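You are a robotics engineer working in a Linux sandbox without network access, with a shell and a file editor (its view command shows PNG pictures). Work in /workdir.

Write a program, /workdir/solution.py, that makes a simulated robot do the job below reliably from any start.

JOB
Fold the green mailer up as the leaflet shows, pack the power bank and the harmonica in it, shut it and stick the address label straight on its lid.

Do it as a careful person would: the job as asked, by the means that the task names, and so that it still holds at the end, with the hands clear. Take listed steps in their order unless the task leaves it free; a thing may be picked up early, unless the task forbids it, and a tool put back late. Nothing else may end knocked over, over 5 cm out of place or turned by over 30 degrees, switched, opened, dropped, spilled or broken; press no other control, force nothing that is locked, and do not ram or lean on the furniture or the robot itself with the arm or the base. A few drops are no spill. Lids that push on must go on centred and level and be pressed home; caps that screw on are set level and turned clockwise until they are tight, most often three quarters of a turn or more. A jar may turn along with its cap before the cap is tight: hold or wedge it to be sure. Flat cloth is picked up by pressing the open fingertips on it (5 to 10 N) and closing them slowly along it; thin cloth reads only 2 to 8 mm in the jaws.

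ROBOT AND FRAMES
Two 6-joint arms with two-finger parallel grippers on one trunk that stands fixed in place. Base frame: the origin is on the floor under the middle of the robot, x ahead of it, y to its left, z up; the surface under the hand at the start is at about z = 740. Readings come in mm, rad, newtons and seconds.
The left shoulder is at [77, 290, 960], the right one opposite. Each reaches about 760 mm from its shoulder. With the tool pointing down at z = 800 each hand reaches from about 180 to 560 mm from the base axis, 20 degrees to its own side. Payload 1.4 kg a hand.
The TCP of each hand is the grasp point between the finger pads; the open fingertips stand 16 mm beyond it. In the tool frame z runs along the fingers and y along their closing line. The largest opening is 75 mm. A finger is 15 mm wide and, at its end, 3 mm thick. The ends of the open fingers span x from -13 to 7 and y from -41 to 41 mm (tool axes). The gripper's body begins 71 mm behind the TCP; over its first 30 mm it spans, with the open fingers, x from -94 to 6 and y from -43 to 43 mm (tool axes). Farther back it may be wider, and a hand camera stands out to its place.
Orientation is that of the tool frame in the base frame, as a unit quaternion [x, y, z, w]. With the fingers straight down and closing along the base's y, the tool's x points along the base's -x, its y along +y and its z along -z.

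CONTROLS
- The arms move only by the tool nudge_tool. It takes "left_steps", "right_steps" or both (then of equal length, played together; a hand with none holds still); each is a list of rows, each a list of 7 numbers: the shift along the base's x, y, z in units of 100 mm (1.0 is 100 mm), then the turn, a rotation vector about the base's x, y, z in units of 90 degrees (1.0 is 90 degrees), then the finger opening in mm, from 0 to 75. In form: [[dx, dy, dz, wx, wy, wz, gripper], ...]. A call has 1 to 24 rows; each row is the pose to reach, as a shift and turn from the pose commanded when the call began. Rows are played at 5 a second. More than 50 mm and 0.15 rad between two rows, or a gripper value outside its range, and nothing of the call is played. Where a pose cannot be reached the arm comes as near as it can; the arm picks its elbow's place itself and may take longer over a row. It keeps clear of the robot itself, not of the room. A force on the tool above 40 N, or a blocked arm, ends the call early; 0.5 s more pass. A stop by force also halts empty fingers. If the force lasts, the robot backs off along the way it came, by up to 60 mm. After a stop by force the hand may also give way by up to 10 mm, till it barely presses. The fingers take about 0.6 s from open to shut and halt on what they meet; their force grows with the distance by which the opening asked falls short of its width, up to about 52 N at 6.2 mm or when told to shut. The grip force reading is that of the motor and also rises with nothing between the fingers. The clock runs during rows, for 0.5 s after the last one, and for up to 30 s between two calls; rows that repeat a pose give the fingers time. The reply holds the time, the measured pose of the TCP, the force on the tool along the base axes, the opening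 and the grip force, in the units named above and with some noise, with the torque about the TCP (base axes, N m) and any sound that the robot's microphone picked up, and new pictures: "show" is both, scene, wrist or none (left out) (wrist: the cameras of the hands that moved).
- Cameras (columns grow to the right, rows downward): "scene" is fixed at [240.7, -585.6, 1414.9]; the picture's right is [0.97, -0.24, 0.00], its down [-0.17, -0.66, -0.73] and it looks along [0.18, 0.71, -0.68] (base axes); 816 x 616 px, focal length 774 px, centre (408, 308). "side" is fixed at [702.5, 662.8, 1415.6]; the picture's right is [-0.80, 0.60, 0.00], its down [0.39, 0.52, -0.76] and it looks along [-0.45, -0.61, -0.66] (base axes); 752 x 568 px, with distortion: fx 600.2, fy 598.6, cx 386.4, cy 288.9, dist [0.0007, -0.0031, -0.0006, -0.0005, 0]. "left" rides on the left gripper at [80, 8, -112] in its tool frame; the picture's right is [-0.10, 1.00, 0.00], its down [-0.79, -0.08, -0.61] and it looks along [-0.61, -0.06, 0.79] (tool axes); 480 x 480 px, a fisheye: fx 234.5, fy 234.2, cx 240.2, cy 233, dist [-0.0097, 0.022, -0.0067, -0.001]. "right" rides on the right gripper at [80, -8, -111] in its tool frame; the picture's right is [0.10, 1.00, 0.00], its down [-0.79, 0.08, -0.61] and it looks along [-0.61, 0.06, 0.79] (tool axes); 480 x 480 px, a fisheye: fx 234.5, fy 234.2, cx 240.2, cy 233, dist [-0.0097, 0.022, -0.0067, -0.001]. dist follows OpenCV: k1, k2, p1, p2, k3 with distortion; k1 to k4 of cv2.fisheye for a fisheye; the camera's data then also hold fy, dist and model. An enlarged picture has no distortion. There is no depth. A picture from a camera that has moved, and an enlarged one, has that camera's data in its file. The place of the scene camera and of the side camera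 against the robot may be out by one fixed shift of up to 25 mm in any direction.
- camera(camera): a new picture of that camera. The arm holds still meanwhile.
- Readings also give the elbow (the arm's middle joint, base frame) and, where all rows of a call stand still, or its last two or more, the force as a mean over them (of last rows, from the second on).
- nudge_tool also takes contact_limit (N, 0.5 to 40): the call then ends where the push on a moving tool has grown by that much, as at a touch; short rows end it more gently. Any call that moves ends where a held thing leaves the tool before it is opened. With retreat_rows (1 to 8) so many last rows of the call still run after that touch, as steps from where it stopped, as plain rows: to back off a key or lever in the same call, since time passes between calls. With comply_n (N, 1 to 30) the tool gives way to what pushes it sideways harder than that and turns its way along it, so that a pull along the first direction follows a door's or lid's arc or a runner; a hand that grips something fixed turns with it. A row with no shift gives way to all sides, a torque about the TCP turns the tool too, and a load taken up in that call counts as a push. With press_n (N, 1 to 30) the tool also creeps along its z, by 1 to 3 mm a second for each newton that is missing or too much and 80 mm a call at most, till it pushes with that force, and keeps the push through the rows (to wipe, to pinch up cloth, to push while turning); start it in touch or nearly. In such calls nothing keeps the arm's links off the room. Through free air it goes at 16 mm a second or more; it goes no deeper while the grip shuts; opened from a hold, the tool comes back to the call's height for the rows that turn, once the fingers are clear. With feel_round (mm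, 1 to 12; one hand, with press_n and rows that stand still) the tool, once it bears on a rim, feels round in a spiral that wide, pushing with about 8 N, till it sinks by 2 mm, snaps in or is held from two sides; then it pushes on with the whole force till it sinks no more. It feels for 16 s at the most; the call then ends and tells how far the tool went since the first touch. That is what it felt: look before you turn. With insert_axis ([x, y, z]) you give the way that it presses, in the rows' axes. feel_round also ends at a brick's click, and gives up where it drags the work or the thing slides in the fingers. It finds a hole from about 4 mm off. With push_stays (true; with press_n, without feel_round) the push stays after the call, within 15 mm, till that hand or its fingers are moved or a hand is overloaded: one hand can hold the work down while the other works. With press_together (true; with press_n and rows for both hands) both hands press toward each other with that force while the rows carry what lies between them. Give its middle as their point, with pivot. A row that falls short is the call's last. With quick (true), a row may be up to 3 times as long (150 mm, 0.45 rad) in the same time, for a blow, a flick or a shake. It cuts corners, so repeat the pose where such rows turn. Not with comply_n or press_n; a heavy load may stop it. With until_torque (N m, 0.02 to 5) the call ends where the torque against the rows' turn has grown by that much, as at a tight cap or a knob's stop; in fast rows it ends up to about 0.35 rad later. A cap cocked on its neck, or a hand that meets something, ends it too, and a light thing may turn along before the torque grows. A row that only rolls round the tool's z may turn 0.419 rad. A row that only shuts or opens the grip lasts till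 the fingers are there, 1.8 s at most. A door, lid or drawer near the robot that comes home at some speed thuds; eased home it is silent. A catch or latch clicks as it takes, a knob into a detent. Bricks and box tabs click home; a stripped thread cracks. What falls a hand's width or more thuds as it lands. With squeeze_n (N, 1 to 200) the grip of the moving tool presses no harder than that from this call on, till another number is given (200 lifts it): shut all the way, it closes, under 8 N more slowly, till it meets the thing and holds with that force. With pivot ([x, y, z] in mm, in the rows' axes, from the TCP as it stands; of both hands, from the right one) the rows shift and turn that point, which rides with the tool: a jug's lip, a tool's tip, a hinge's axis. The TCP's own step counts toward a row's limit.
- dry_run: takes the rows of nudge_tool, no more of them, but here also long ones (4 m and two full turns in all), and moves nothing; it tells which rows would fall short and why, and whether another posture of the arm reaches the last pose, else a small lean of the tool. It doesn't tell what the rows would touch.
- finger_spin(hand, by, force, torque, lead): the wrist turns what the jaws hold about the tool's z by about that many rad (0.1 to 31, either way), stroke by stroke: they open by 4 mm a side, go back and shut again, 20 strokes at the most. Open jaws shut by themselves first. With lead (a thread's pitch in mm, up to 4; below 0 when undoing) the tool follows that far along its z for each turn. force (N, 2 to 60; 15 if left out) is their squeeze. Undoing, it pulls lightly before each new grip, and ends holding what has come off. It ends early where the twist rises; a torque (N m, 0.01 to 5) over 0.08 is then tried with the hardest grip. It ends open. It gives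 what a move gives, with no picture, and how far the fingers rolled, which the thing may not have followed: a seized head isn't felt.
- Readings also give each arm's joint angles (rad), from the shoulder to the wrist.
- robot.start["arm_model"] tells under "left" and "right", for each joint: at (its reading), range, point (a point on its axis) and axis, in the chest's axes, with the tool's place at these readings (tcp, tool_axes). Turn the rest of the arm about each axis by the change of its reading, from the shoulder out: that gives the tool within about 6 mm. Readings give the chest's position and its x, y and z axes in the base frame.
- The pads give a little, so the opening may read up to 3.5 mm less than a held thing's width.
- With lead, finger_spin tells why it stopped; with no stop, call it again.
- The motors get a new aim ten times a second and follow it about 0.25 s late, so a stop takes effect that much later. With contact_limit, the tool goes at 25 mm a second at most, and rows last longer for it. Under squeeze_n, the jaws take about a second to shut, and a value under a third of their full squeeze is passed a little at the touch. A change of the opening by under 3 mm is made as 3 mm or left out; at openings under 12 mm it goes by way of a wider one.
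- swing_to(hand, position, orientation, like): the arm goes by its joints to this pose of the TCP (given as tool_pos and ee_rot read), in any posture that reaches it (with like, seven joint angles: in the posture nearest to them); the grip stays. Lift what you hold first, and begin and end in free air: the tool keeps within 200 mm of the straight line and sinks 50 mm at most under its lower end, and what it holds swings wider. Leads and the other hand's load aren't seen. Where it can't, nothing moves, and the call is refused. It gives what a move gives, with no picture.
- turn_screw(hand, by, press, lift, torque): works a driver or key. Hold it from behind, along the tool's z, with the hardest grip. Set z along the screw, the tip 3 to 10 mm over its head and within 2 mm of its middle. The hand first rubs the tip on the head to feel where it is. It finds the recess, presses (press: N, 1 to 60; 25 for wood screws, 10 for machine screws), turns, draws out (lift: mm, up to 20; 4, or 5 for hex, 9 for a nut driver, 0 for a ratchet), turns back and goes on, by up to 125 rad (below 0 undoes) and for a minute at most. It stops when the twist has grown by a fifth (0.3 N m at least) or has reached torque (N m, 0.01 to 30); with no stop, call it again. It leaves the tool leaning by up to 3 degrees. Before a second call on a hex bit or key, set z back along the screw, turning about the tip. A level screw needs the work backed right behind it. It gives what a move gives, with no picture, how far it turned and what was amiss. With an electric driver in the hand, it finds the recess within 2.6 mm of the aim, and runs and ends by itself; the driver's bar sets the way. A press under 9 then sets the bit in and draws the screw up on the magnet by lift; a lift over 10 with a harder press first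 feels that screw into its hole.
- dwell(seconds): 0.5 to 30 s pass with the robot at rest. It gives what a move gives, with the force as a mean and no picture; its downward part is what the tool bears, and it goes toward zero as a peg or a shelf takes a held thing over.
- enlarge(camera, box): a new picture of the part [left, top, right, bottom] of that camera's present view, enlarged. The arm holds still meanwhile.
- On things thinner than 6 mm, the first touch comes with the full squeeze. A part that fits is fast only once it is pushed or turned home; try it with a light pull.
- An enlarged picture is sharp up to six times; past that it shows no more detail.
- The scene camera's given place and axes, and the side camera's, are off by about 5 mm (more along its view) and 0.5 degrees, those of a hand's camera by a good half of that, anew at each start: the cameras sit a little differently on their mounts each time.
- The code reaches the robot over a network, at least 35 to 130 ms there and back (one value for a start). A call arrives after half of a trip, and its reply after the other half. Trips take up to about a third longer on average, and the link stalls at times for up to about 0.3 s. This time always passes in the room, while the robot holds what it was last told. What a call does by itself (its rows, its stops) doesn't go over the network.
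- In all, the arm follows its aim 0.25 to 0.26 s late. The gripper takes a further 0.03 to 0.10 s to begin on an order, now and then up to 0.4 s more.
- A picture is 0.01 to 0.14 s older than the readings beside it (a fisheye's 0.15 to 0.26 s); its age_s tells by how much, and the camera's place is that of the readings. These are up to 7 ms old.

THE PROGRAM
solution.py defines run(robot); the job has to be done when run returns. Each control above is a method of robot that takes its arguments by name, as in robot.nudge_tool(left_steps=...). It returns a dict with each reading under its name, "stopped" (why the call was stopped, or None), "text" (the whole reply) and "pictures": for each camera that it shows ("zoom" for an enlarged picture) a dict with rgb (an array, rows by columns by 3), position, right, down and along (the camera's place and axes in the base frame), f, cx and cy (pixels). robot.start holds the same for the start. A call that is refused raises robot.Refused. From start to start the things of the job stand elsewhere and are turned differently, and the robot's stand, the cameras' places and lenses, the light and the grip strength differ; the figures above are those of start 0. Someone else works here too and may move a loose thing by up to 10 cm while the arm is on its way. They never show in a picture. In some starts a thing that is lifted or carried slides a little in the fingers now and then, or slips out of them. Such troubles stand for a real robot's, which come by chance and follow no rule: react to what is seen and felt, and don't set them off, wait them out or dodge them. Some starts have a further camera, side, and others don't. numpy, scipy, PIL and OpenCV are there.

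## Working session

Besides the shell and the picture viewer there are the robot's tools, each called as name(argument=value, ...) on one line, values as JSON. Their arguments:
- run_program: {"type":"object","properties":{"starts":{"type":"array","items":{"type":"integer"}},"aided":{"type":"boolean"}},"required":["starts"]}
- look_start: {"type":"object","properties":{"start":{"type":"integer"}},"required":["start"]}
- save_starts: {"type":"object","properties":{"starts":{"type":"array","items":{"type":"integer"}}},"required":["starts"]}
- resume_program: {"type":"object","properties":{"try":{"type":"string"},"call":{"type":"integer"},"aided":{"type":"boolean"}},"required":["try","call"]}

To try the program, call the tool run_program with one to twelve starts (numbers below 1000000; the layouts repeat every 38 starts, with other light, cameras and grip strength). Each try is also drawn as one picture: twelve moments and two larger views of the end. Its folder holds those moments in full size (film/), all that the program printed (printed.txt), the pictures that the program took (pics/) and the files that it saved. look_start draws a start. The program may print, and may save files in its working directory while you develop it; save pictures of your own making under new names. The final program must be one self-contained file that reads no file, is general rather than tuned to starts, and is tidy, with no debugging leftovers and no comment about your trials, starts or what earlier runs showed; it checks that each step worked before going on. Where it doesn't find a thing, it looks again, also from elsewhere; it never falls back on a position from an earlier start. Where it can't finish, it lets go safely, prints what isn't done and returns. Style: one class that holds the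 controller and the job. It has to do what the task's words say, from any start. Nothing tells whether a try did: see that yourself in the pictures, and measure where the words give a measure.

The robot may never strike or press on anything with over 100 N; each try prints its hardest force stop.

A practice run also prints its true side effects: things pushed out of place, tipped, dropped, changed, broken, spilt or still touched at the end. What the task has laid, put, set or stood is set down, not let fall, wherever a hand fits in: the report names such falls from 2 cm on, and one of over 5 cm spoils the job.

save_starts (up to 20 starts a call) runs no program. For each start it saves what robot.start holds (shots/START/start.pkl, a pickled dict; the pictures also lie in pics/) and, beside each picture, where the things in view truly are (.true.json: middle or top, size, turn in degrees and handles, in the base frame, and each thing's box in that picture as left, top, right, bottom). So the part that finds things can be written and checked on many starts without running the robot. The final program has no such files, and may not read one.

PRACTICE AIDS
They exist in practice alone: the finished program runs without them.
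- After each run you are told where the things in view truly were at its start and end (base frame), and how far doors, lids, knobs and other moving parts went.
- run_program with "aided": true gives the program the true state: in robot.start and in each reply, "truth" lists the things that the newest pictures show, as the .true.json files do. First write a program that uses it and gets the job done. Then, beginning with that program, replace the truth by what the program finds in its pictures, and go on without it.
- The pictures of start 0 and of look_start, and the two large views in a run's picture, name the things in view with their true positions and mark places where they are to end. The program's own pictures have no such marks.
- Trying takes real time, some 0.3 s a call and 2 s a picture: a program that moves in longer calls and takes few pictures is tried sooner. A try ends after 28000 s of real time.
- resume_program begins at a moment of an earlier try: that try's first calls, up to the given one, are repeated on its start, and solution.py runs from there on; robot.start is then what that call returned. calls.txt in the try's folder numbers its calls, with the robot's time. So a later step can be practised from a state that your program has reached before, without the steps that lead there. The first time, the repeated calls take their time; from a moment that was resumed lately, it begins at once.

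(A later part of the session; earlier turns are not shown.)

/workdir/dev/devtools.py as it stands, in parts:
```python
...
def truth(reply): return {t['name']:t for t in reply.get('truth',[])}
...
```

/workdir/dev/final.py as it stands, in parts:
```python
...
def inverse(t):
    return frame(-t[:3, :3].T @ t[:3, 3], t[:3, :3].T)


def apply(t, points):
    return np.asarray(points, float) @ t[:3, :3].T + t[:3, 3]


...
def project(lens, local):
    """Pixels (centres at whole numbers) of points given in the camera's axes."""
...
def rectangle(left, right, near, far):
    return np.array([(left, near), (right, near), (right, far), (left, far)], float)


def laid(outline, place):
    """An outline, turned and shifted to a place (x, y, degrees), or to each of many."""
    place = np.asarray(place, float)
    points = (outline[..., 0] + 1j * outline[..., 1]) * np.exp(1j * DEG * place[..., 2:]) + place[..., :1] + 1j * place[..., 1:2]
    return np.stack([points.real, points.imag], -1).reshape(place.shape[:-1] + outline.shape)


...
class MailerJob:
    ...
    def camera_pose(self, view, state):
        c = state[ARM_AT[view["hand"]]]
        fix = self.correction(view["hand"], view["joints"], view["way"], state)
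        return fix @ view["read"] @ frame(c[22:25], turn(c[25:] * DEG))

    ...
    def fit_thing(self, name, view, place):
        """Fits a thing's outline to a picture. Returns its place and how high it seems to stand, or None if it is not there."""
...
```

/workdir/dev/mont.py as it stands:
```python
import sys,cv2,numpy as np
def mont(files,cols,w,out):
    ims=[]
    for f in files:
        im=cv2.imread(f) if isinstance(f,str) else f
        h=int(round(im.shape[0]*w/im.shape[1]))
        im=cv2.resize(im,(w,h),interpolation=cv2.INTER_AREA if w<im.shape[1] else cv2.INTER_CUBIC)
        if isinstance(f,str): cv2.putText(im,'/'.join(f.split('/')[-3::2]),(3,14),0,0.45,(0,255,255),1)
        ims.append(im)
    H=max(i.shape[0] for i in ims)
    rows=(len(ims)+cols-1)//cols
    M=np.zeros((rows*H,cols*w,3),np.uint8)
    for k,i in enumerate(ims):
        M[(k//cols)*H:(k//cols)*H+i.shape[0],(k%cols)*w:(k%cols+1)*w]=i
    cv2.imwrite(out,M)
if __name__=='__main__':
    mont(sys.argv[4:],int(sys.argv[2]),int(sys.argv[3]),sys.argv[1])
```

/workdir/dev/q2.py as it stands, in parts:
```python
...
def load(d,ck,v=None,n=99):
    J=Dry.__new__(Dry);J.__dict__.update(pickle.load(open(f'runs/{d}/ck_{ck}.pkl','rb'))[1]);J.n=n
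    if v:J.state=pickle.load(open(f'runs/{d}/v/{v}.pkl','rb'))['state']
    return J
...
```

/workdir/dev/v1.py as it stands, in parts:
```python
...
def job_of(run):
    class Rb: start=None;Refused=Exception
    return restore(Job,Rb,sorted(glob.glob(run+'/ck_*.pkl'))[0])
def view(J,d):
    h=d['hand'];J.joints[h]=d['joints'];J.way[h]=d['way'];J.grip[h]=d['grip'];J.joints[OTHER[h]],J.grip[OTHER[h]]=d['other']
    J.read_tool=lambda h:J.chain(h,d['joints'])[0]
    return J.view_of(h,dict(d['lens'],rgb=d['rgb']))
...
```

```bash
cd /workdir; cat dev/pv.py; grep -n "THINGS =" -A3 dev/core.py; ls runs/072_start171/v | tail -8; sed -n 20,130p dev/devrun.py
```

```text
import sys,pickle,cv2,numpy as np
from mont import mont
def pics(run,ns):
    out=[]
    for n in ns:
        d=pickle.load(open(f'/workdir/runs/{run}/v/{n}.pkl','rb'));im=np.ascontiguousarray(d['rgb'][:,:,::-1]);cv2.putText(im,f'{run[-7:]}:{n}',(3,20),0,.7,(0,255,255),2);out.append(im)
    return out
if __name__=='__main__':
    ims=[]
    for a in sys.argv[3:]:
        r,ns=a.split(':');ims+=pics(r,ns.split(','))
    mont(ims,int(sys.argv[1]),int(sys.argv[2]),'/workdir/view/a.png')
29:THINGS = {"power bank": (44, 23, TABLE, TABLE + 18), "harmonica": (46, 13, TABLE, TABLE + 18),
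30-          "label": (28, 42, TABLE + 75, TABLE + 75)}
31-ITEMS = ("power bank", "harmonica")
32-
78.pkl
800.pkl
803.pkl
804.pkl
83.pkl
85.pkl
9.pkl
95.pkl
class D(Job):
    mode='sync';stop=None;looks=[]
    def log(s,*a):
        with open('log.txt','a') as f:print(*a,file=f)
    def trace(s,tag,hand,*a):
        if not isinstance(s.robot,Counter):return
        if tag=='TROUBLE':a=[str(sys.exc_info()[1])]
        if tag in('SOUND','NOTE') and not a:return
        a=[x if isinstance(x,(str,list,tuple)) else np.round(x,2 if np.ndim(x)==0 else 1) for x in a]
        if tag=='STEP':
            s.step=a[0];s.save()
            if s.stop and s.stop in a[0]:raise SystemExit
        if hand is None:return s.log(f'#{s.robot.n} t{s.reply["t"]:.0f}',tag,*a)
        f=brief(folds(s.reply));b=truth(s.reply).get('green mailer')
        if b:
            d=apply(inverse(s.box()),b['centre']);d=(round(d[0]),round(d[1]),round(wrapped(b['yaw']-s.state[58])),round(b['tilt']))
            if max(map(abs,d))>1:f+=f' box{d}'
        s.log(f'#{s.robot.n}' if tag else '   ',tag,*a,'err',s.local(hand)-s.local(hand,s.goal[hand][:3,3]),f)
    def save(s):
        d={k:v for k,v in s.__dict__.items() if k!='robot' and not callable(v)};d['views']=[{'hand':v['hand']} for v in s.views]
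        pickle.dump((s.robot.n,d),open(f'ck_{s.robot.n}.pkl','wb'))
    def look(s,hand):
        v=Job.look(s,hand);s.reply=dict(s.reply,truth=s.robot.last.get('truth',[]));os.makedirs('v',exist_ok=True);s.looks=s.looks[-1:]+[s.reply['truth']]
        pickle.dump(dict(slim(dict(v,grip=s.grip[hand])),state=s.state,seen=s.seen,spread=s.spread,holder=s.holder,places=s.places,colour=getattr(s,'table_colour',0),other=(s.joints[OTHER[hand]],s.grip[OTHER[hand]]),truth=s.reply['truth'],step=getattr(s,'step','')),open(f'v/{s.robot.n}.pkl','wb'));return v
    def fit_mailer(s,*a):
        s.counts=[];s.share=Job.fit_mailer(s,*a);return s.share
    def absorb(s,*a):
        n=Job.absorb(s,*a);s.counts=getattr(s,'counts',[])+[n];return n
    def find_blank(s,view):
        b=true_box(s.reply)
        if s.mode in('sync','fix') and not s.views and b is not None:
            share,place=s.match_blank(view);s.state[BOX_AT]=b;s.spread[BOX_AT,BOX_AT]=np.diag([.1,.1,.01]);s.views.append(view)
            g=s.state.copy();g[BOX_AT]=[*place[:2],b[2]+wrapped(place[2]-b[2])];return s.absorb(view,(14,10,7,5,3,2.5,2.5),g)>40
        r=Job.find_blank(s,view)
        s.log('  blank',r,*([] if b is None else ['err',np.r_[(s.state[BOX_AT]-b)[:2],wrapped(s.state[58]-b[2])]]));return r
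    def sight(s,hand,name):
        r=Job.sight(s,hand,name);t=truth(s.reply).get(name.replace('label','address label'));p=s.places[name]
        s.log('  sight',name,r and round(r,1),t and np.r_[p[:2]-t['centre'][:2],wrapped(2*(p[2]-t['yaw']))/2]);return r
    def see(s):
        if s.mode!='sync':
            s.looks=[];old=s.state[BOX_AT].copy();Job.see(s);f={};b=None
            for t in s.looks:f.update(folds({'truth':t}));c=true_box({'truth':t});b=b if c is None else c
            e=None if b is None else np.r_[(s.state[BOX_AT]-b)[:2],wrapped(s.state[58]-b[2])]
            mine={k:s.fold(k) for k in FOLD_AT};bad={k:v for k,v in f.items() if abs(s.fold(k)-v)>5 and not(s.holder[0] and k.startswith(s.holder[0]))}
            s.log(f'#{s.robot.n} see',s.state[BOX_AT],'moved',s.state[BOX_AT]-old,brief(mine),f'{s.share:.2f}',s.counts,'ERR',e,'TRUE'+str({k:round(v) for k,v in bad.items()}) if bad else '')
            if s.mode=='fix':
                for k,v in bad.items():
                    if abs(s.fold(k)-v)>15 and k.split()[-1] not in('top','inner'):s.state[FOLD_AT[k]]=s.seen[FOLD_AT[k]]=v;s.log('FIXED',k)
            return
        f={};b=None
        for h in HANDS:
            if h!=s.holder[0]:
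                s.look(h);f.update(folds(s.reply));c=true_box(s.reply);b=b if c is None else c
        old=s.state[BOX_AT].copy()
        for k,v in f.items():s.state[FOLD_AT[k]]=v
        if b is not None:s.state[BOX_AT]=[*b[:2],old[2]+wrapped(b[2]-old[2])]
        s.log(f'#{s.robot.n} see',s.state[BOX_AT],'moved',s.state[BOX_AT]-old,brief(f))
def go(robot,mode='sync',stop=None,ck=None,then=None):
    if ck:J=restore(D,robot,ck)
    else:J=D(robot);dev(J)
    J.mode,J.stop=mode,stop
    try:
        if then:then(J)
        else:J.run()
    except SystemExit:print('stopped at',stop)
    except Exception:J.log(traceback.format_exc());print(traceback.format_exc()[-300:])
    J.save();J.log('END',J.robot.n,J.reply['t'])
```

```bash
cd /workdir/dev; cat c5.py | head -40; cat > l4.py <<'E'
import sys,pickle,cv2,numpy as np
from devrun import *
from mont import mont
from v4 import *
E
sed -n 1,30p v4.py; sed -n 578,622p core.py
```

```text
from c1 import *
import re,importlib,core_v9
from v1 import view
def f(run):
    J,V=surveyed(run);R='/workdir/runs/'+run;L=open(R+'/log.txt').read().split('\n');out=[];n=0;ns=sorted(int(f[:-4]) for f in os.listdir(R+'/v'))
    for l in L:
        m=re.match(r'#(\d+)',l)
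        if m:n=int(m[1])
        m=re.match(r'  sight (power bank|harmonica|label)',l)
        if m and n in ns:
            d=pickle.load(open(f'{R}/v/{n}.pkl','rb'));name=m[1];t=truth(d).get(name.replace('label','address label'))
            if not t:continue
            t=np.r_[t['centre'][:2],t['yaw']];p=d['places'][name].copy()
            if np.linalg.norm((p-t)[:2])>30:continue
            d.setdefault('other',(J.motors_for(OTHER[d['hand']],J.above(OTHER[d['hand']],290,340,950,180),J.joints[OTHER[d['hand']]])[0],75))
            J.state=d['state'];J.table_colour=d['colour'];v=view(J,d);r=[]
            for fn in (core_v9.MailerJob.fit_thing,MailerJob.fit_thing):
                q=fn(J,name,v,p);z=q[1] if isinstance(q,tuple) else 0;q=q[0] if isinstance(q,tuple) else q;r.append(np.full(4,np.nan) if q is None else np.r_[laid((q-t)[:2],(0,0,-t[2])),wrapped(2*(q[2]-t[2]))/2,z])
            out.append((run,n,name,*r))
    return out
from multiprocessing import Pool
with Pool(2) as p:A=sum(p.map(f,RUNS),[])
for name in THINGS:
    B=[a for a in A if a[2]==name]
    for k in(3,4):
        E=np.array([a[k] for a in B]);print(name,len(B),'none',np.isnan(E[:,0]).sum(),'rms',np.sqrt(np.nanmean(E**2,0)),'max',np.nanmax(abs(E),0))
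for a in A:
    if not (abs(a[4])<[16,12,3,9]).all():print(*a)
# replays looks with the state and 'seen' that the run had; usage v4.py RUN n...
from v1 import *
run=f'/workdir/runs/{sys.argv[1]}';only=[int(a) for a in sys.argv[2:]];J=job_of(run);ims=[]
for n,ds in sees(run):
    if n not in only:continue
    J.state=ds[0]['state'].copy();f={}
    for d in ds:f.update(folds(d))
    b=true_box(ds[-1]);b=true_box(ds[0]) if b is None else b
    vs=[view(J,d) for d in ds];t=time.time();s0=J.state.copy();q=J.fit_mailer(vs,ds[0]['seen'],ds[0]['holder'][0] is not None)
    T=J.state.copy()
    for k,v in f.items():T[FOLD_AT[k]]=v
    print(n,f'{time.time()-t:.1f}s {q:.2f}','start',(s0[BOX_AT]-b).round(),'err',(J.state[BOX_AT]-b).round(),{k:(round(J.fold(k)),round(v)) for k,v in f.items() if abs(J.fold(k)-v)>4});ims+=[draw(J,v) for v in vs]
from mont import mont
mont(ims,3,480,'/workdir/view/a.png')

    # ---- pictures

    def view_of(self, hand, picture):
        rgb = picture["rgb"].astype(np.float32)
        axes = Rotation.from_matrix(np.stack([picture["right"], picture["down"], picture["along"]], 1)).as_matrix()
        soft = cv2.GaussianBlur(rgb, (0, 0), 0.7)
        red, green, blue = cv2.split(soft)
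        card, light = (green - red > 0.2 * (green + red + 10)) & (green > 0.95 * blue), soft.mean(2)
        face = np.clip((green - red - 0.12 * (green + red)) / 5, -1, 1) * (green > 0.9 * blue - 2)
        face = np.where((light < 60) & (red < 1.15 * green + 2), np.maximum(face, 0), face)
        view = dict(hand=hand, lens={k: v for k, v in picture.items() if k != "rgb"}, rgb=picture["rgb"],
                    read=frame(picture["position"], axes), joints=self.joints[hand], way=self.way[hand],
                    green=green - 1.6 * red, light=light, card=np.float32(card), face=face,
                    warmth=np.log((red + 4) / (blue + 4)), tint=np.log((green + 4) / np.sqrt((red + 4) * (blue + 4))))
        own, other = hand_balls(round(self.grip[hand])), self.arm_balls(OTHER[hand], self.joints[OTHER[hand]], self.grip[OTHER[hand]])
        own, masked = own[own[:, 0] < 10], np.zeros(card.shape, np.uint8)
        for to_camera, balls in ((inverse(view["read"]) @ self.read_tool(hand) @ frame(TIP), own),
                                 (inverse(self.camera_pose(view, self.state)), other)):
            local = apply(to_camera, balls[:, :3])
            for pixel, size in zip(project(picture, local), (balls[:, 3] + 6) / np.linalg.norm(local, axis=1) * picture["f"]):
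                cv2.circle(masked, (int(pixel[0]), int(pixel[1])), int(size), 1, -1)
        return dict(view, masked=masked > 0)

    def look(self, hand):
        return self.view_of(hand, self.robot.camera(camera=hand)["pictures"][hand])

    def camera_pose(self, view, state):
        c = state[ARM_AT[view["hand"]]]
        fix = self.correction(view["hand"], view["joints"], view["way"], state)
        return fix @ view["read"] @ frame(c[22:25], turn(c[25:] * DEG))

    def camera_slopes(self, view, state):
        """How the camera shifts and turns (world axes) with each of its arm's errors."""
        hand, camera = view["hand"], self.camera_pose(view, state)
        _, points, axes = self.chain(hand, view["joints"] + self.joint_errors(hand, view["joints"], view["way"], state))
        place = camera[:3, 3]
        joints = np.vstack([np.cross(axes, place - apply(self.foot(hand, state), points)).T, axes.T]) * DEG
        foot = np.block([[np.eye(3), -skew(place - points[0]) * DEG], [np.zeros((3, 3)), np.eye(3) * DEG]])
        mount = np.kron(np.diag([1, DEG]), camera[:3, :3])
        return np.hstack([joints, -joints * view["way"], joints[:, 1:5] * self.weight_torques(hand, view["joints"]),
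                          foot, mount])

    # ---- the mailer's model
```

```bash
cd /workdir/dev; export OMP_NUM_THREADS=1 OPENBLAS_NUM_THREADS=1; cat > l4.py <<'E'
from v1 import *
from mont import mont
ims=[]
for run,ns in (('072_start171',(735,737)),('072_start177',(757,759)),('072_start156',(741,743))):
    R='/workdir/runs/'+run;J=job_of(R);first=None
    for n in ns:
        d=pickle.load(open(f'{R}/v/{n}.pkl','rb'));J.state=d['state'];J.table_colour=d['colour'];v=view(J,d)
        p,_=J.fit_thing('label',v,d['places']['label']) or (d['places']['label'],0)
        first=p if first is None else first
        t=truth(d).get('address label');print(run,n,p.round(1),t and (np.round(t['centre'],1),round(t['yaw'],1),t.get('size'),t.get('tilt')),J.camera_pose(v,J.state)[:3,3].round())
        cam=inverse(J.camera_pose(v,J.state));im=np.ascontiguousarray(d['rgb'][:,:,::-1]);k=5
        px=lambda q:project(v['lens'],apply(cam,np.c_[laid(rectangle(-28,28,-42,42),q),np.full(4,815.)]))
        c=px(p).mean(0).astype(int);x0,y0=max(c[0]-75,0),max(c[1]-75,0)
        crop=cv2.resize(im[y0:y0+150,x0:x0+150],None,fx=k,fy=k,interpolation=cv2.INTER_CUBIC)
        for q,col in ((first,(0,255,0)),(p,(0,0,255))):cv2.polylines(crop,[((px(q)-[x0,y0]+.5)*k).astype(np.int32)],True,col,1)
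        ims.append(crop)
mont(ims[0::2]+ims[1::2],3,520,'/workdir/view/a.png')
E
python l4.py
```

```text
072_start171 735 [ 657.1 -242.0 -110.6] (array([ 657.0, -240.0,  815.0]), -111.0, [56.0, 84.0, 0.0], 0) [ 530.0 -261.0  955.0]
072_start171 737 [ 660.9 -241.5 -110.5] (array([ 657.0, -240.0,  815.0]), -111.0, [56.0, 84.0, 0.0], 0) [ 484.0 -257.0  979.0]
072_start177 757 [ 632.5 -501.5  -63.7] (array([ 631.0, -493.0,  815.0]), -63.0, [56.0, 84.0, 0.0], 0) [ 502.0 -470.0  955.0]
072_start177 759 [ 632.5 -501.5  -63.7] (array([ 631.0, -493.0,  815.0]), -63.0, [56.0, 84.0, 0.0], 0) [ 439.0 -510.0  953.0]
072_start156 741 [ 605.4 -426.9  -59.1] (array([ 610.0, -425.0,  815.0]), -59.0, [56.0, 84.0, 0.0], 0) [ 486.0 -408.0  971.0]
072_start156 743 [ 610.5 -424.8  -59.0] (array([ 610.0, -425.0,  815.0]), -59.0, [56.0, 84.0, 0.0], 0) [ 410.0 -455.0  955.0]
```

View /workdir/view/a.png

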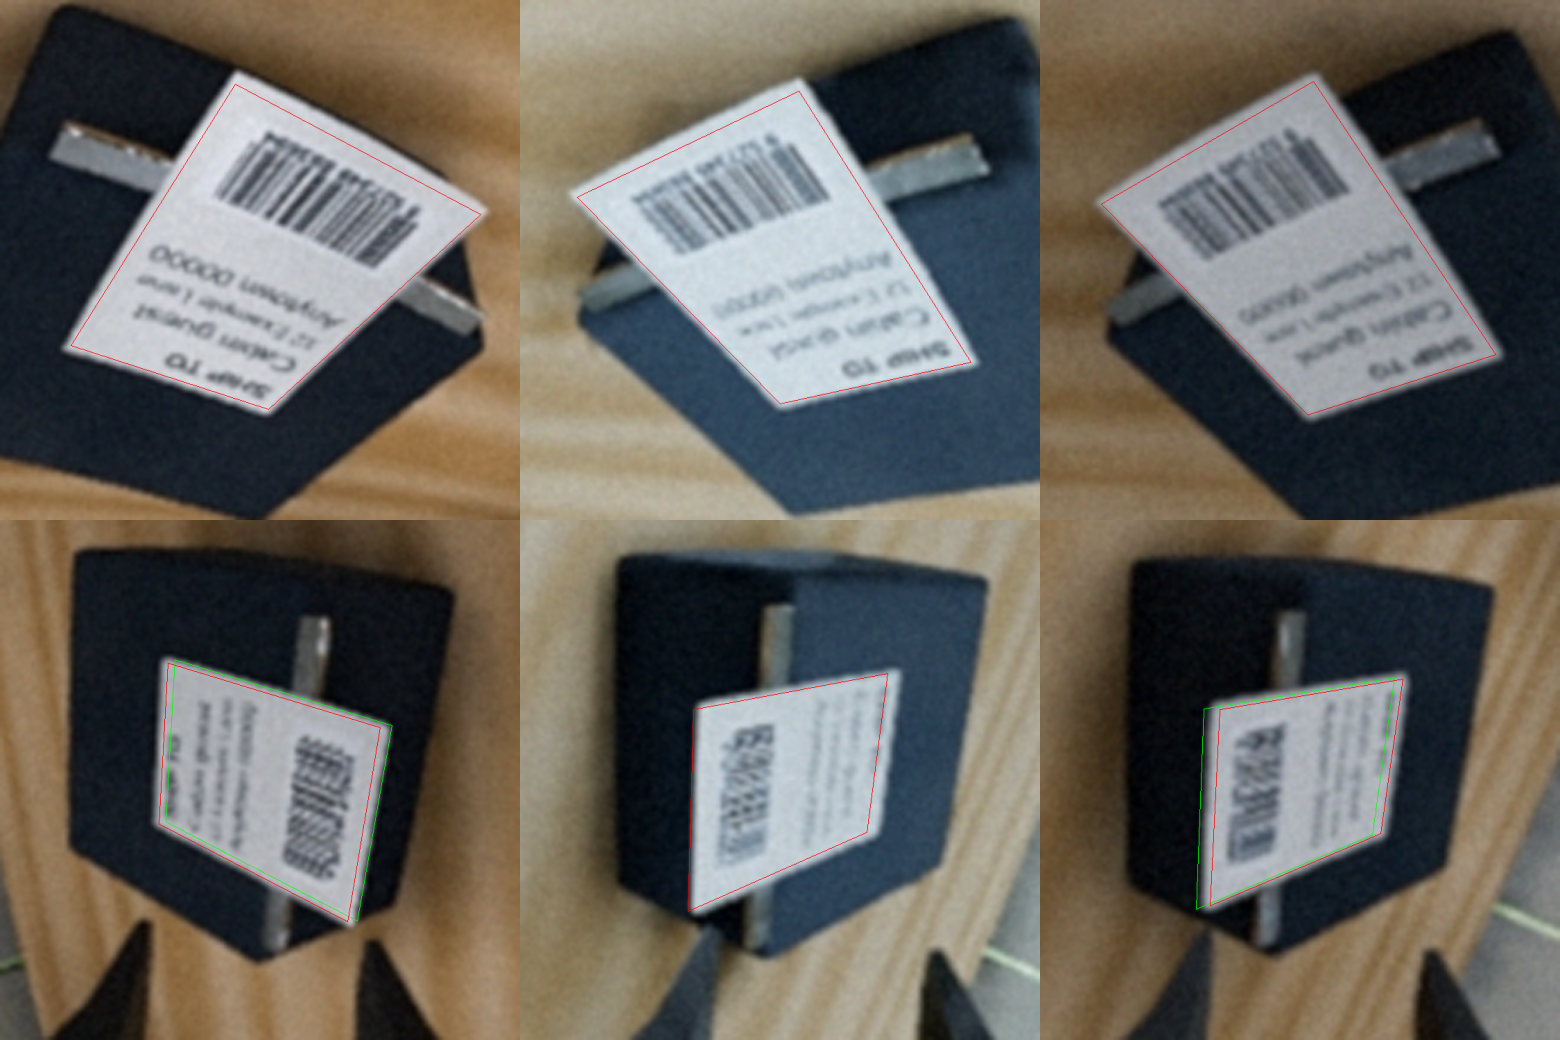

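```bash
cd /workdir; for d in runs/06[67]_* runs/072_*; do [ -f $d/log.txt ] && awk -v d=${d##*/} '/label grip/{g=g" "$5"/"$6;f=1} f&&/slid/{n++} f&&/NOTE/{m++} END{if(f)printf "%s%s slid%d note%d; ", d,g,n,m}' $d/log.txt; done; echo; echo; grep -n "TROUBLE" -B12 runs/072_start171/log.txt | cut -c1-170 | head -50; echo; grep -n "TROUBLE" -B6 -A3 runs/072_start174/log.txt | cut -c1-170; echo; grep -A34 "STEP fold the left wing" runs/072_start158/log.txt | cut -c1-150 | head -36
```

```text
066_start103 50/0 slid0 note0; 066_start108 50/0 slid0 note0; 066_start81 50/1 slid5 note0; 066_start90 50/0 slid0 note0; 067_start126 50/0 slid0 note0; 067_start130 50/1 slid10 note3; 067_start131 50/0 slid0 note0; 067_start134 50/1 slid5 note0; 067_start135 50/0 slid0 note0; 067_start137 56/0 slid0 note0; 067_start138 50/0 slid0 note0; 067_start144 50/1 slid5 note0; 067_start149 50/1 slid10 note0; 067_start150 50/1 slid10 note0; 072_start152 50/0 slid0 note1; 072_start154 56/0 slid0 note0; 072_start156 38/1 slid5 note1; 072_start158 50/0 slid0 note0; 072_start160 50/0 slid0 note0; 072_start163 50/0 slid0 note0; 072_start171 44/0 slid0 note0; 072_start174 50/0 slid0 note0; 072_start177 50/0 38/1 38/1 slid5 note1; 072_start178 50/0 slid0 note0; 072_start185 50/1 slid5 note0; 

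20-#30 t66 aside power bank [388.0 464.0  45.0]
21-#33 laid 45.6 err [-0.1 -0.7 -2.7] {} box(-3, 3, 0, 0)
22-#36 t76 power bank 0.83 [-0.3 -0.5 -0.4 -0.4  0.5  0.2  0.4  0.2] -1.49
23-  sight power bank 2.8 [-6.3 -0.6 -0.1]
24-#39 t83 harmonica 0.61 [588.0 248.0  18.0]
25-#39 t83 harmonica 0.47 [0.1 0.1 0.1 0.2 0.3 0.2 0.3 0.2] 1.98
26-  sight harmonica 15.8 [-7.2  0.2  0.1]
27-#42 t87 harmonica 0.37 [632.0 176.0  12.0]
28-  sight harmonica None [-61.2  72.2  -1.9]
29-#45 t93 harmonica 0.38 [ 632.0 -224.0   66.0]
30-#47 t96 harmonica 0.42 [ 648.0 -204.0   48.0]
31-#47 t96 draw in harmonica 105
32:#47 t96 TROUBLE the right hand has no room at [ 683.0 -235.0  782.0]

13-#22 t48 plan left [400.0  30.0 -90.0] [345.0  10.0 -90.0] [395.0  10.0 -90.0] [395.0   0.0 -93.0] [390.0   0.0 -90.0]
14-#22 t48 route (np.float64(5.9497672548669405), np.float64(0.0)) -5.64 0 0.23
15-#22 t48 draw in power bank 105
16-#30 t73 power bank 0.76 [652.0 336.0  90.0]
17-#30 t73 power bank 0.64 [ 0.3  0.2  0.1  0.4 -1.1 -1.3 -1.2 -1.2] -3.42
18-  sight power bank 158.7 [8.6 7.1 0.5]
19:#30 t73 TROUBLE the left hand cannot reach [668.0 343.0 853.0]
20-  blank True err [-2.3  1.5 -0.1]
21-  blank True err [-2.2  1.3  0.0]
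22-  blank False err [-2.2  1.3  0.1]

#561 t983 STEP fold the left wing
#565 taken 2.5 err [-1.1  0.4  1.0] {Lwing:-3} box(-1, 13, 1, 1)
#568 see [394.1  30.7 -89.5] moved [ 1.1 -1.7  0.1] {tuck:4,Lwing:-5} 0.95 [126] ERR [-11.9  -2.3   0.0] 
     -3.5 -12.01 2.5 err [ -1.4 -12.4  -8.8] {Lwing:13,lid:2} box(-2, 12, 0, 0)
     12.5 1.57 0.34 err [-0.4  2.1 -3.6] {Lwing:15,lid:4} box(-2, 12, 0, 0)
     28.5 2.71 0.62 err [ 0.4  3.3 -2.9] {Lwing:24,lid:4} box(-2, 12, 0, 0)
     49.0 6.3 1.11 err [ 3.4  6.0 -1.4] {Lwing:39,lid:5} box(-2, 12, 0, 0)
     49.0 -0.13 2.24 err [-0.3  0.4 -2.1] {Lwing:48,lid:5} box(-2, 12, 0, 1)
     77.0 4.78 2.22 err [ 3.1  7.6 -0.3] {Lwing:68,lid:4} box(-2, 12, 0, 1)
     105.0 12.55 3.08 err [12.6 18.9  0.2] {Lwing:49,lid:6} box(-1, 12, -1, 1)
     105.0 11.02 5.34 err [11.0 19.5  1.0] {Lwing:49,lid:7} box(-1, 13, -1, 1)
     105.0 10.36 6.0 err [10.4 19.2  1.3] {Lwing:49,lid:7} box(0, 13, -1, 1)
     133.0 12.67 6.0 err [12.7 21.7 -0.2] {Lwing:35,lid:6} box(4, 16, -3, 1)
     161.0 3.73 6.0 err [ 3.7 15.7  3.5] {Lwing:38,lid:8} box(8, 17, -4, 0)
#581 wing rolled err [ 3.7 15.7  3.5] {Lwing:38,lid:8} box(8, 17, -4, 0)
#582 wing pinched 8.4 err [-5.9  6.4  7.6] {Lwing:34,lid:11} box(7, 16, -3, 0)
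#584 wing free err [-1.2 -1.3 -5.3] {Lwing:34,lid:2} box(3, 9, 1, 0)
#589 see [392.9  28.2 -88.6] moved [-1.2 -2.5  0.8] {lid:2,Lwing:32} 0.93 [130, 128] ERR [-10.1  -0.8  -0.2] 
#589 t1033 STEP fold the left wing
     29.11 -12.4 2.5 err [ -3.3 -12.2  -5.6] {Lwing:45,lid:2} box(-1, 10, 0, 0)
     49.0 3.53 0.27 err [ 2.7  2.3 -3.9] {Lwing:44,lid:2} box(-1, 10, 0, 0)
     77.0 7.26 0.9 err [ 6.2  5.4 -3.8] {Lwing:66,lid:2} box(-1, 10, 0, 0)
     77.0 2.25 2.21 err [ 1.8  2.3 -3.7] {Lwing:74,lid:2} box(-1, 10, 0, 0)
     105.0 -3.02 2.62 err [-3.0 -3.5  0.5] {Lwing:112} box(-1, 10, 0, 0)
     133.0 2.05 2.07 err [ 2.0 -0.6 -0.7] {Lwing:133} box(0, 11, 0, 0)
     161.0 -0.78 2.44 err [-0.8  0.1  1.0] {Lwing:163} box(0, 11, 0, 0)
#598 wing rolled err [-0.8  0.1  1.0] {Lwing:163} box(0, 11, 0, 0)
#599 wing pinched 8.4 err [-0.1 -0.5  0.9] {Lwing:171} box(0, 11, 0, 0)
#601 wing free err [ 0.2 -1.5 -2.1] {Lwing:91} box(0, 11, 0, 0)
#603 see [393.3  27.2 -88.9] moved [ 0.4 -1.0 -0.2] {tuck:-2,Lwing:87} 0.94 [153] ERR [-10.7  -0.8   0.1] 
#603 t1059 STEP fold the right wing
#610 see [393.0  28.5 -89.1] moved [-0.3  1.3 -0.2] {tuck:-1,Rwing:-3,Lwing:88} 0.94 [163, 165] ERR [-11.0  -0.5  -0.2] 
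#615 taken 2.5 err [ 0.0 -0.6 -0.8] {Lwing:91} box(0, 14, 0, 0)
#618 see [393.8  31.6 -88.7] moved [0.7 3.0 0.4] {tuck:2,Rwing:-2,Lwing:88} 0.97 [146] ERR [-12.2   1.6  -0.0] 
     -0.87 -13.81 2.5 err [  1.2 -13.5 -10.8] {Rwing:7,lid:4} box(3, 10, -1, 0)
     15.13 3.12 0.01 err [ 0.5  3.9 -3.9] {Rwing:8,Lwing:91,lid:5} box(3, 9, -1, 1)
```

```bash
cd /workdir; sed -n 8,19p runs/072_start171/log.txt | cut -c1-150; sed -n 33,62p runs/072_start171/log.txt | grep -v blank | cut -c1-150; echo; sed -n 8,13p runs/072_start174/log.txt | cut -c1-150; sed -n 23,48p runs/072_start174/log.txt | grep -v blank | cut -c1-150; ls runs/072_start171/v | sort -n | head -16 | tr '\n' ' '; cd dev; python pv.py 3 480 072_start171:39,42,45,47 072_start174:30
```

```text
  blank False err [-3.7 -0.5 -0.3]
#22 t48 leaflet 0.72 [764.0 204.0 -90.0]
#22 t48 label 0.63 [ 668.0 -240.0 -115.0]
#22 t48 power bank 0.79 [388.0 280.0  12.0]
#22 t48 harmonica 0.61 [584.0 248.0  24.0]
#22 t48 plan left [400.0 100.0 -87.0] [355.0  30.0 -90.0] [395.0  30.0 -90.0] [395.0  10.0 -90.0] [390.0   0.0 -90.0]
#22 t48 route (np.float64(42.6161557444601), np.float64(21.30807787223005)) 36.34 0 1.12
#24 t58 power bank 0.84 [-0.4 -0.5 -0.5 -0.5  0.5  0.3  0.5  0.3] -1.79
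  sight power bank 7.2 [-5.2  0.6 -0.0]
#26 t60 power bank 0.0 [-0.7 -0.0 -0.4 -0.4  0.4  0.4  0.5  0.2] -1.58
  sight power bank 0.8 [-5.2  1.4 -0.1]
#30 gripped 45.6 err [1.4 2.9 1.1] {} box(-3, 3, 0, 0)
#79 t160 leaflet 0.75 [760.0 212.0 -90.0]
#79 t160 label 0.65 [ 664.0 -240.0 -110.0]
#79 t160 power bank 0.73 [384.0 464.0  48.0]
#79 t160 harmonica 0.69 [640.0 176.0  18.0]
#79 t160 plan left [400.0 100.0 -87.0] [345.0  30.0 -90.0] [395.0  30.0 -90.0] [395.0  10.0 -90.0] [390.0   0.0 -90.0]
#79 t160 route (np.float64(22.409193706866404), np.float64(0.0)) 36.17 0 0.95
#83 t173 harmonica 0.62 [644.0 176.0  18.0]
#83 t173 harmonica 0.38 [ 0.3 -0.2 -0.0  0.1  0.4  0.4  0.3  0.5] 1.55
  sight harmonica 13.9 [-5.6  0.4  0.4]
#85 t176 harmonica 0.37 [ 0.1  0.0 -0.2  0.3  0.0  0.2 -0.0  0.3] 1.76
  sight harmonica 1.6 [-7.1  0.2  0.3]
#89 gripped 27.5 err [ 3.4  2.6 -2.6] {} box(-2, 3, 0, 0)
#89 t183 aside harmonica [516.0 448.0  45.0]
#92 laid 27.5 err [-5.7 -5.6 -2.8] {} box(-2, 3, 0, 0)
#95 t194 harmonica 0.31 [-0.5 -0.4 -0.4 -0.5  0.8  0.7  0.9  0.7] -2.43
  sight harmonica 4.6 [-7.1 -0.9 -0.4]
#96 t197 stroke [345.0  30.0 -90.0] [-135  -60] [135  60] 0.0
#110 slid [-17.7   1.8  -0.0] [-0.8  5.1 -0.0] err [ 8.9 15.4  1.0] {} box(2, -42, 27, 0)
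#111 slid [-6.0  1.5 -0.0] [ 0.6  2.3 -0.0] err [2.3 5.7 0.3] {} box(3, -47, 28, 0)
#112 slid [-0.5  1.9 -0.0] [ 1.1  0.7 -0.0] err [-1.3  1.5  1.0] {} box(4, -50, 29, 0)

  blank True err [-1.8  1.2  0.1]
#22 t48 leaflet 0.8 [756.0 116.0 -80.0]
#22 t48 label 0.84 [ 524.0 -356.0  -75.0]
#22 t48 power bank 0.79 [640.0 256.0  90.0]
#22 t48 harmonica 0.8 [396.0 372.0 138.0]
#22 t48 plan left [400.0  30.0 -90.0] [345.0  10.0 -90.0] [395.0  10.0 -90.0] [395.0   0.0 -93.0] [390.0   0.0 -90.0]
#62 t136 leaflet 0.72 [756.0 116.0 -84.0]
#62 t136 label 0.84 [ 524.0 -356.0  -75.0]
#62 t136 power bank 0.74 [656.0 340.0  90.0]
#62 t136 harmonica 0.78 [396.0 372.0 138.0]
#62 t136 plan left [400.0  30.0 -90.0] [345.0  10.0 -90.0] [395.0  10.0 -90.0] [395.0   0.0 -93.0] [390.0   0.0 -90.0]
#62 t136 route (np.float64(5.919427549630846), np.float64(0.0)) -5.67 0 0.23
#62 t136 draw in power bank 120
#70 t161 power bank 1.03 [ 0.5  0.6  0.5  0.5 -0.8 -0.8 -0.8 -0.8] 0.79
  sight power bank 10.0 [0.7 1.1 0.5]
#72 t166 power bank 0.92 [-0.2 -0.2 -0.2 -0.2  0.3  0.5  0.3  0.5] 0.36
  sight power bank 6.0 [-5.1  2.2  0.3]
#77 t171 power bank 0.62 [-0.4 -0.4 -0.5 -0.3  0.5  0.6  0.4  0.6] -1.15
  sight power bank 1.1 [-4.2  1.7  0.5]
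#81 gripped 45.5 err [0.5 4.2 3.3] {} box(1, 2, 0, 0)
#81 t177 aside power bank [532.0 416.0  90.0]
#84 laid 45.5 err [ 0.6 -1.8  2.2] {} box(1, 2, 0, 0)
#87 t186 power bank 0.89 [-0.1 -0.2 -0.1 -0.2  0.4  0.5  0.4  0.5] 0.55
  sight power bank 5.1 [-5.1  2.9  0.1]
#90 t194 harmonica 0.54 [ 0.0 -0.2 -0.1 -0.2  0.2  0.2  0.2  0.2] -0.61
  sight harmonica 4.7 [-3.8 -0.8 -0.1]
#94 t198 harmonica 0.46 [-0.1 -0.3 -0.2 -0.1 -0.0 -0.0 -0.1  0.0] -2.38
4.pkl 6.pkl 9.pkl 11.pkl 14.pkl 16.pkl 19.pkl 21.pkl 24.pkl 26.pkl 36.pkl 39.pkl 42.pkl 45.pkl 47.pkl 61.pkl 
```

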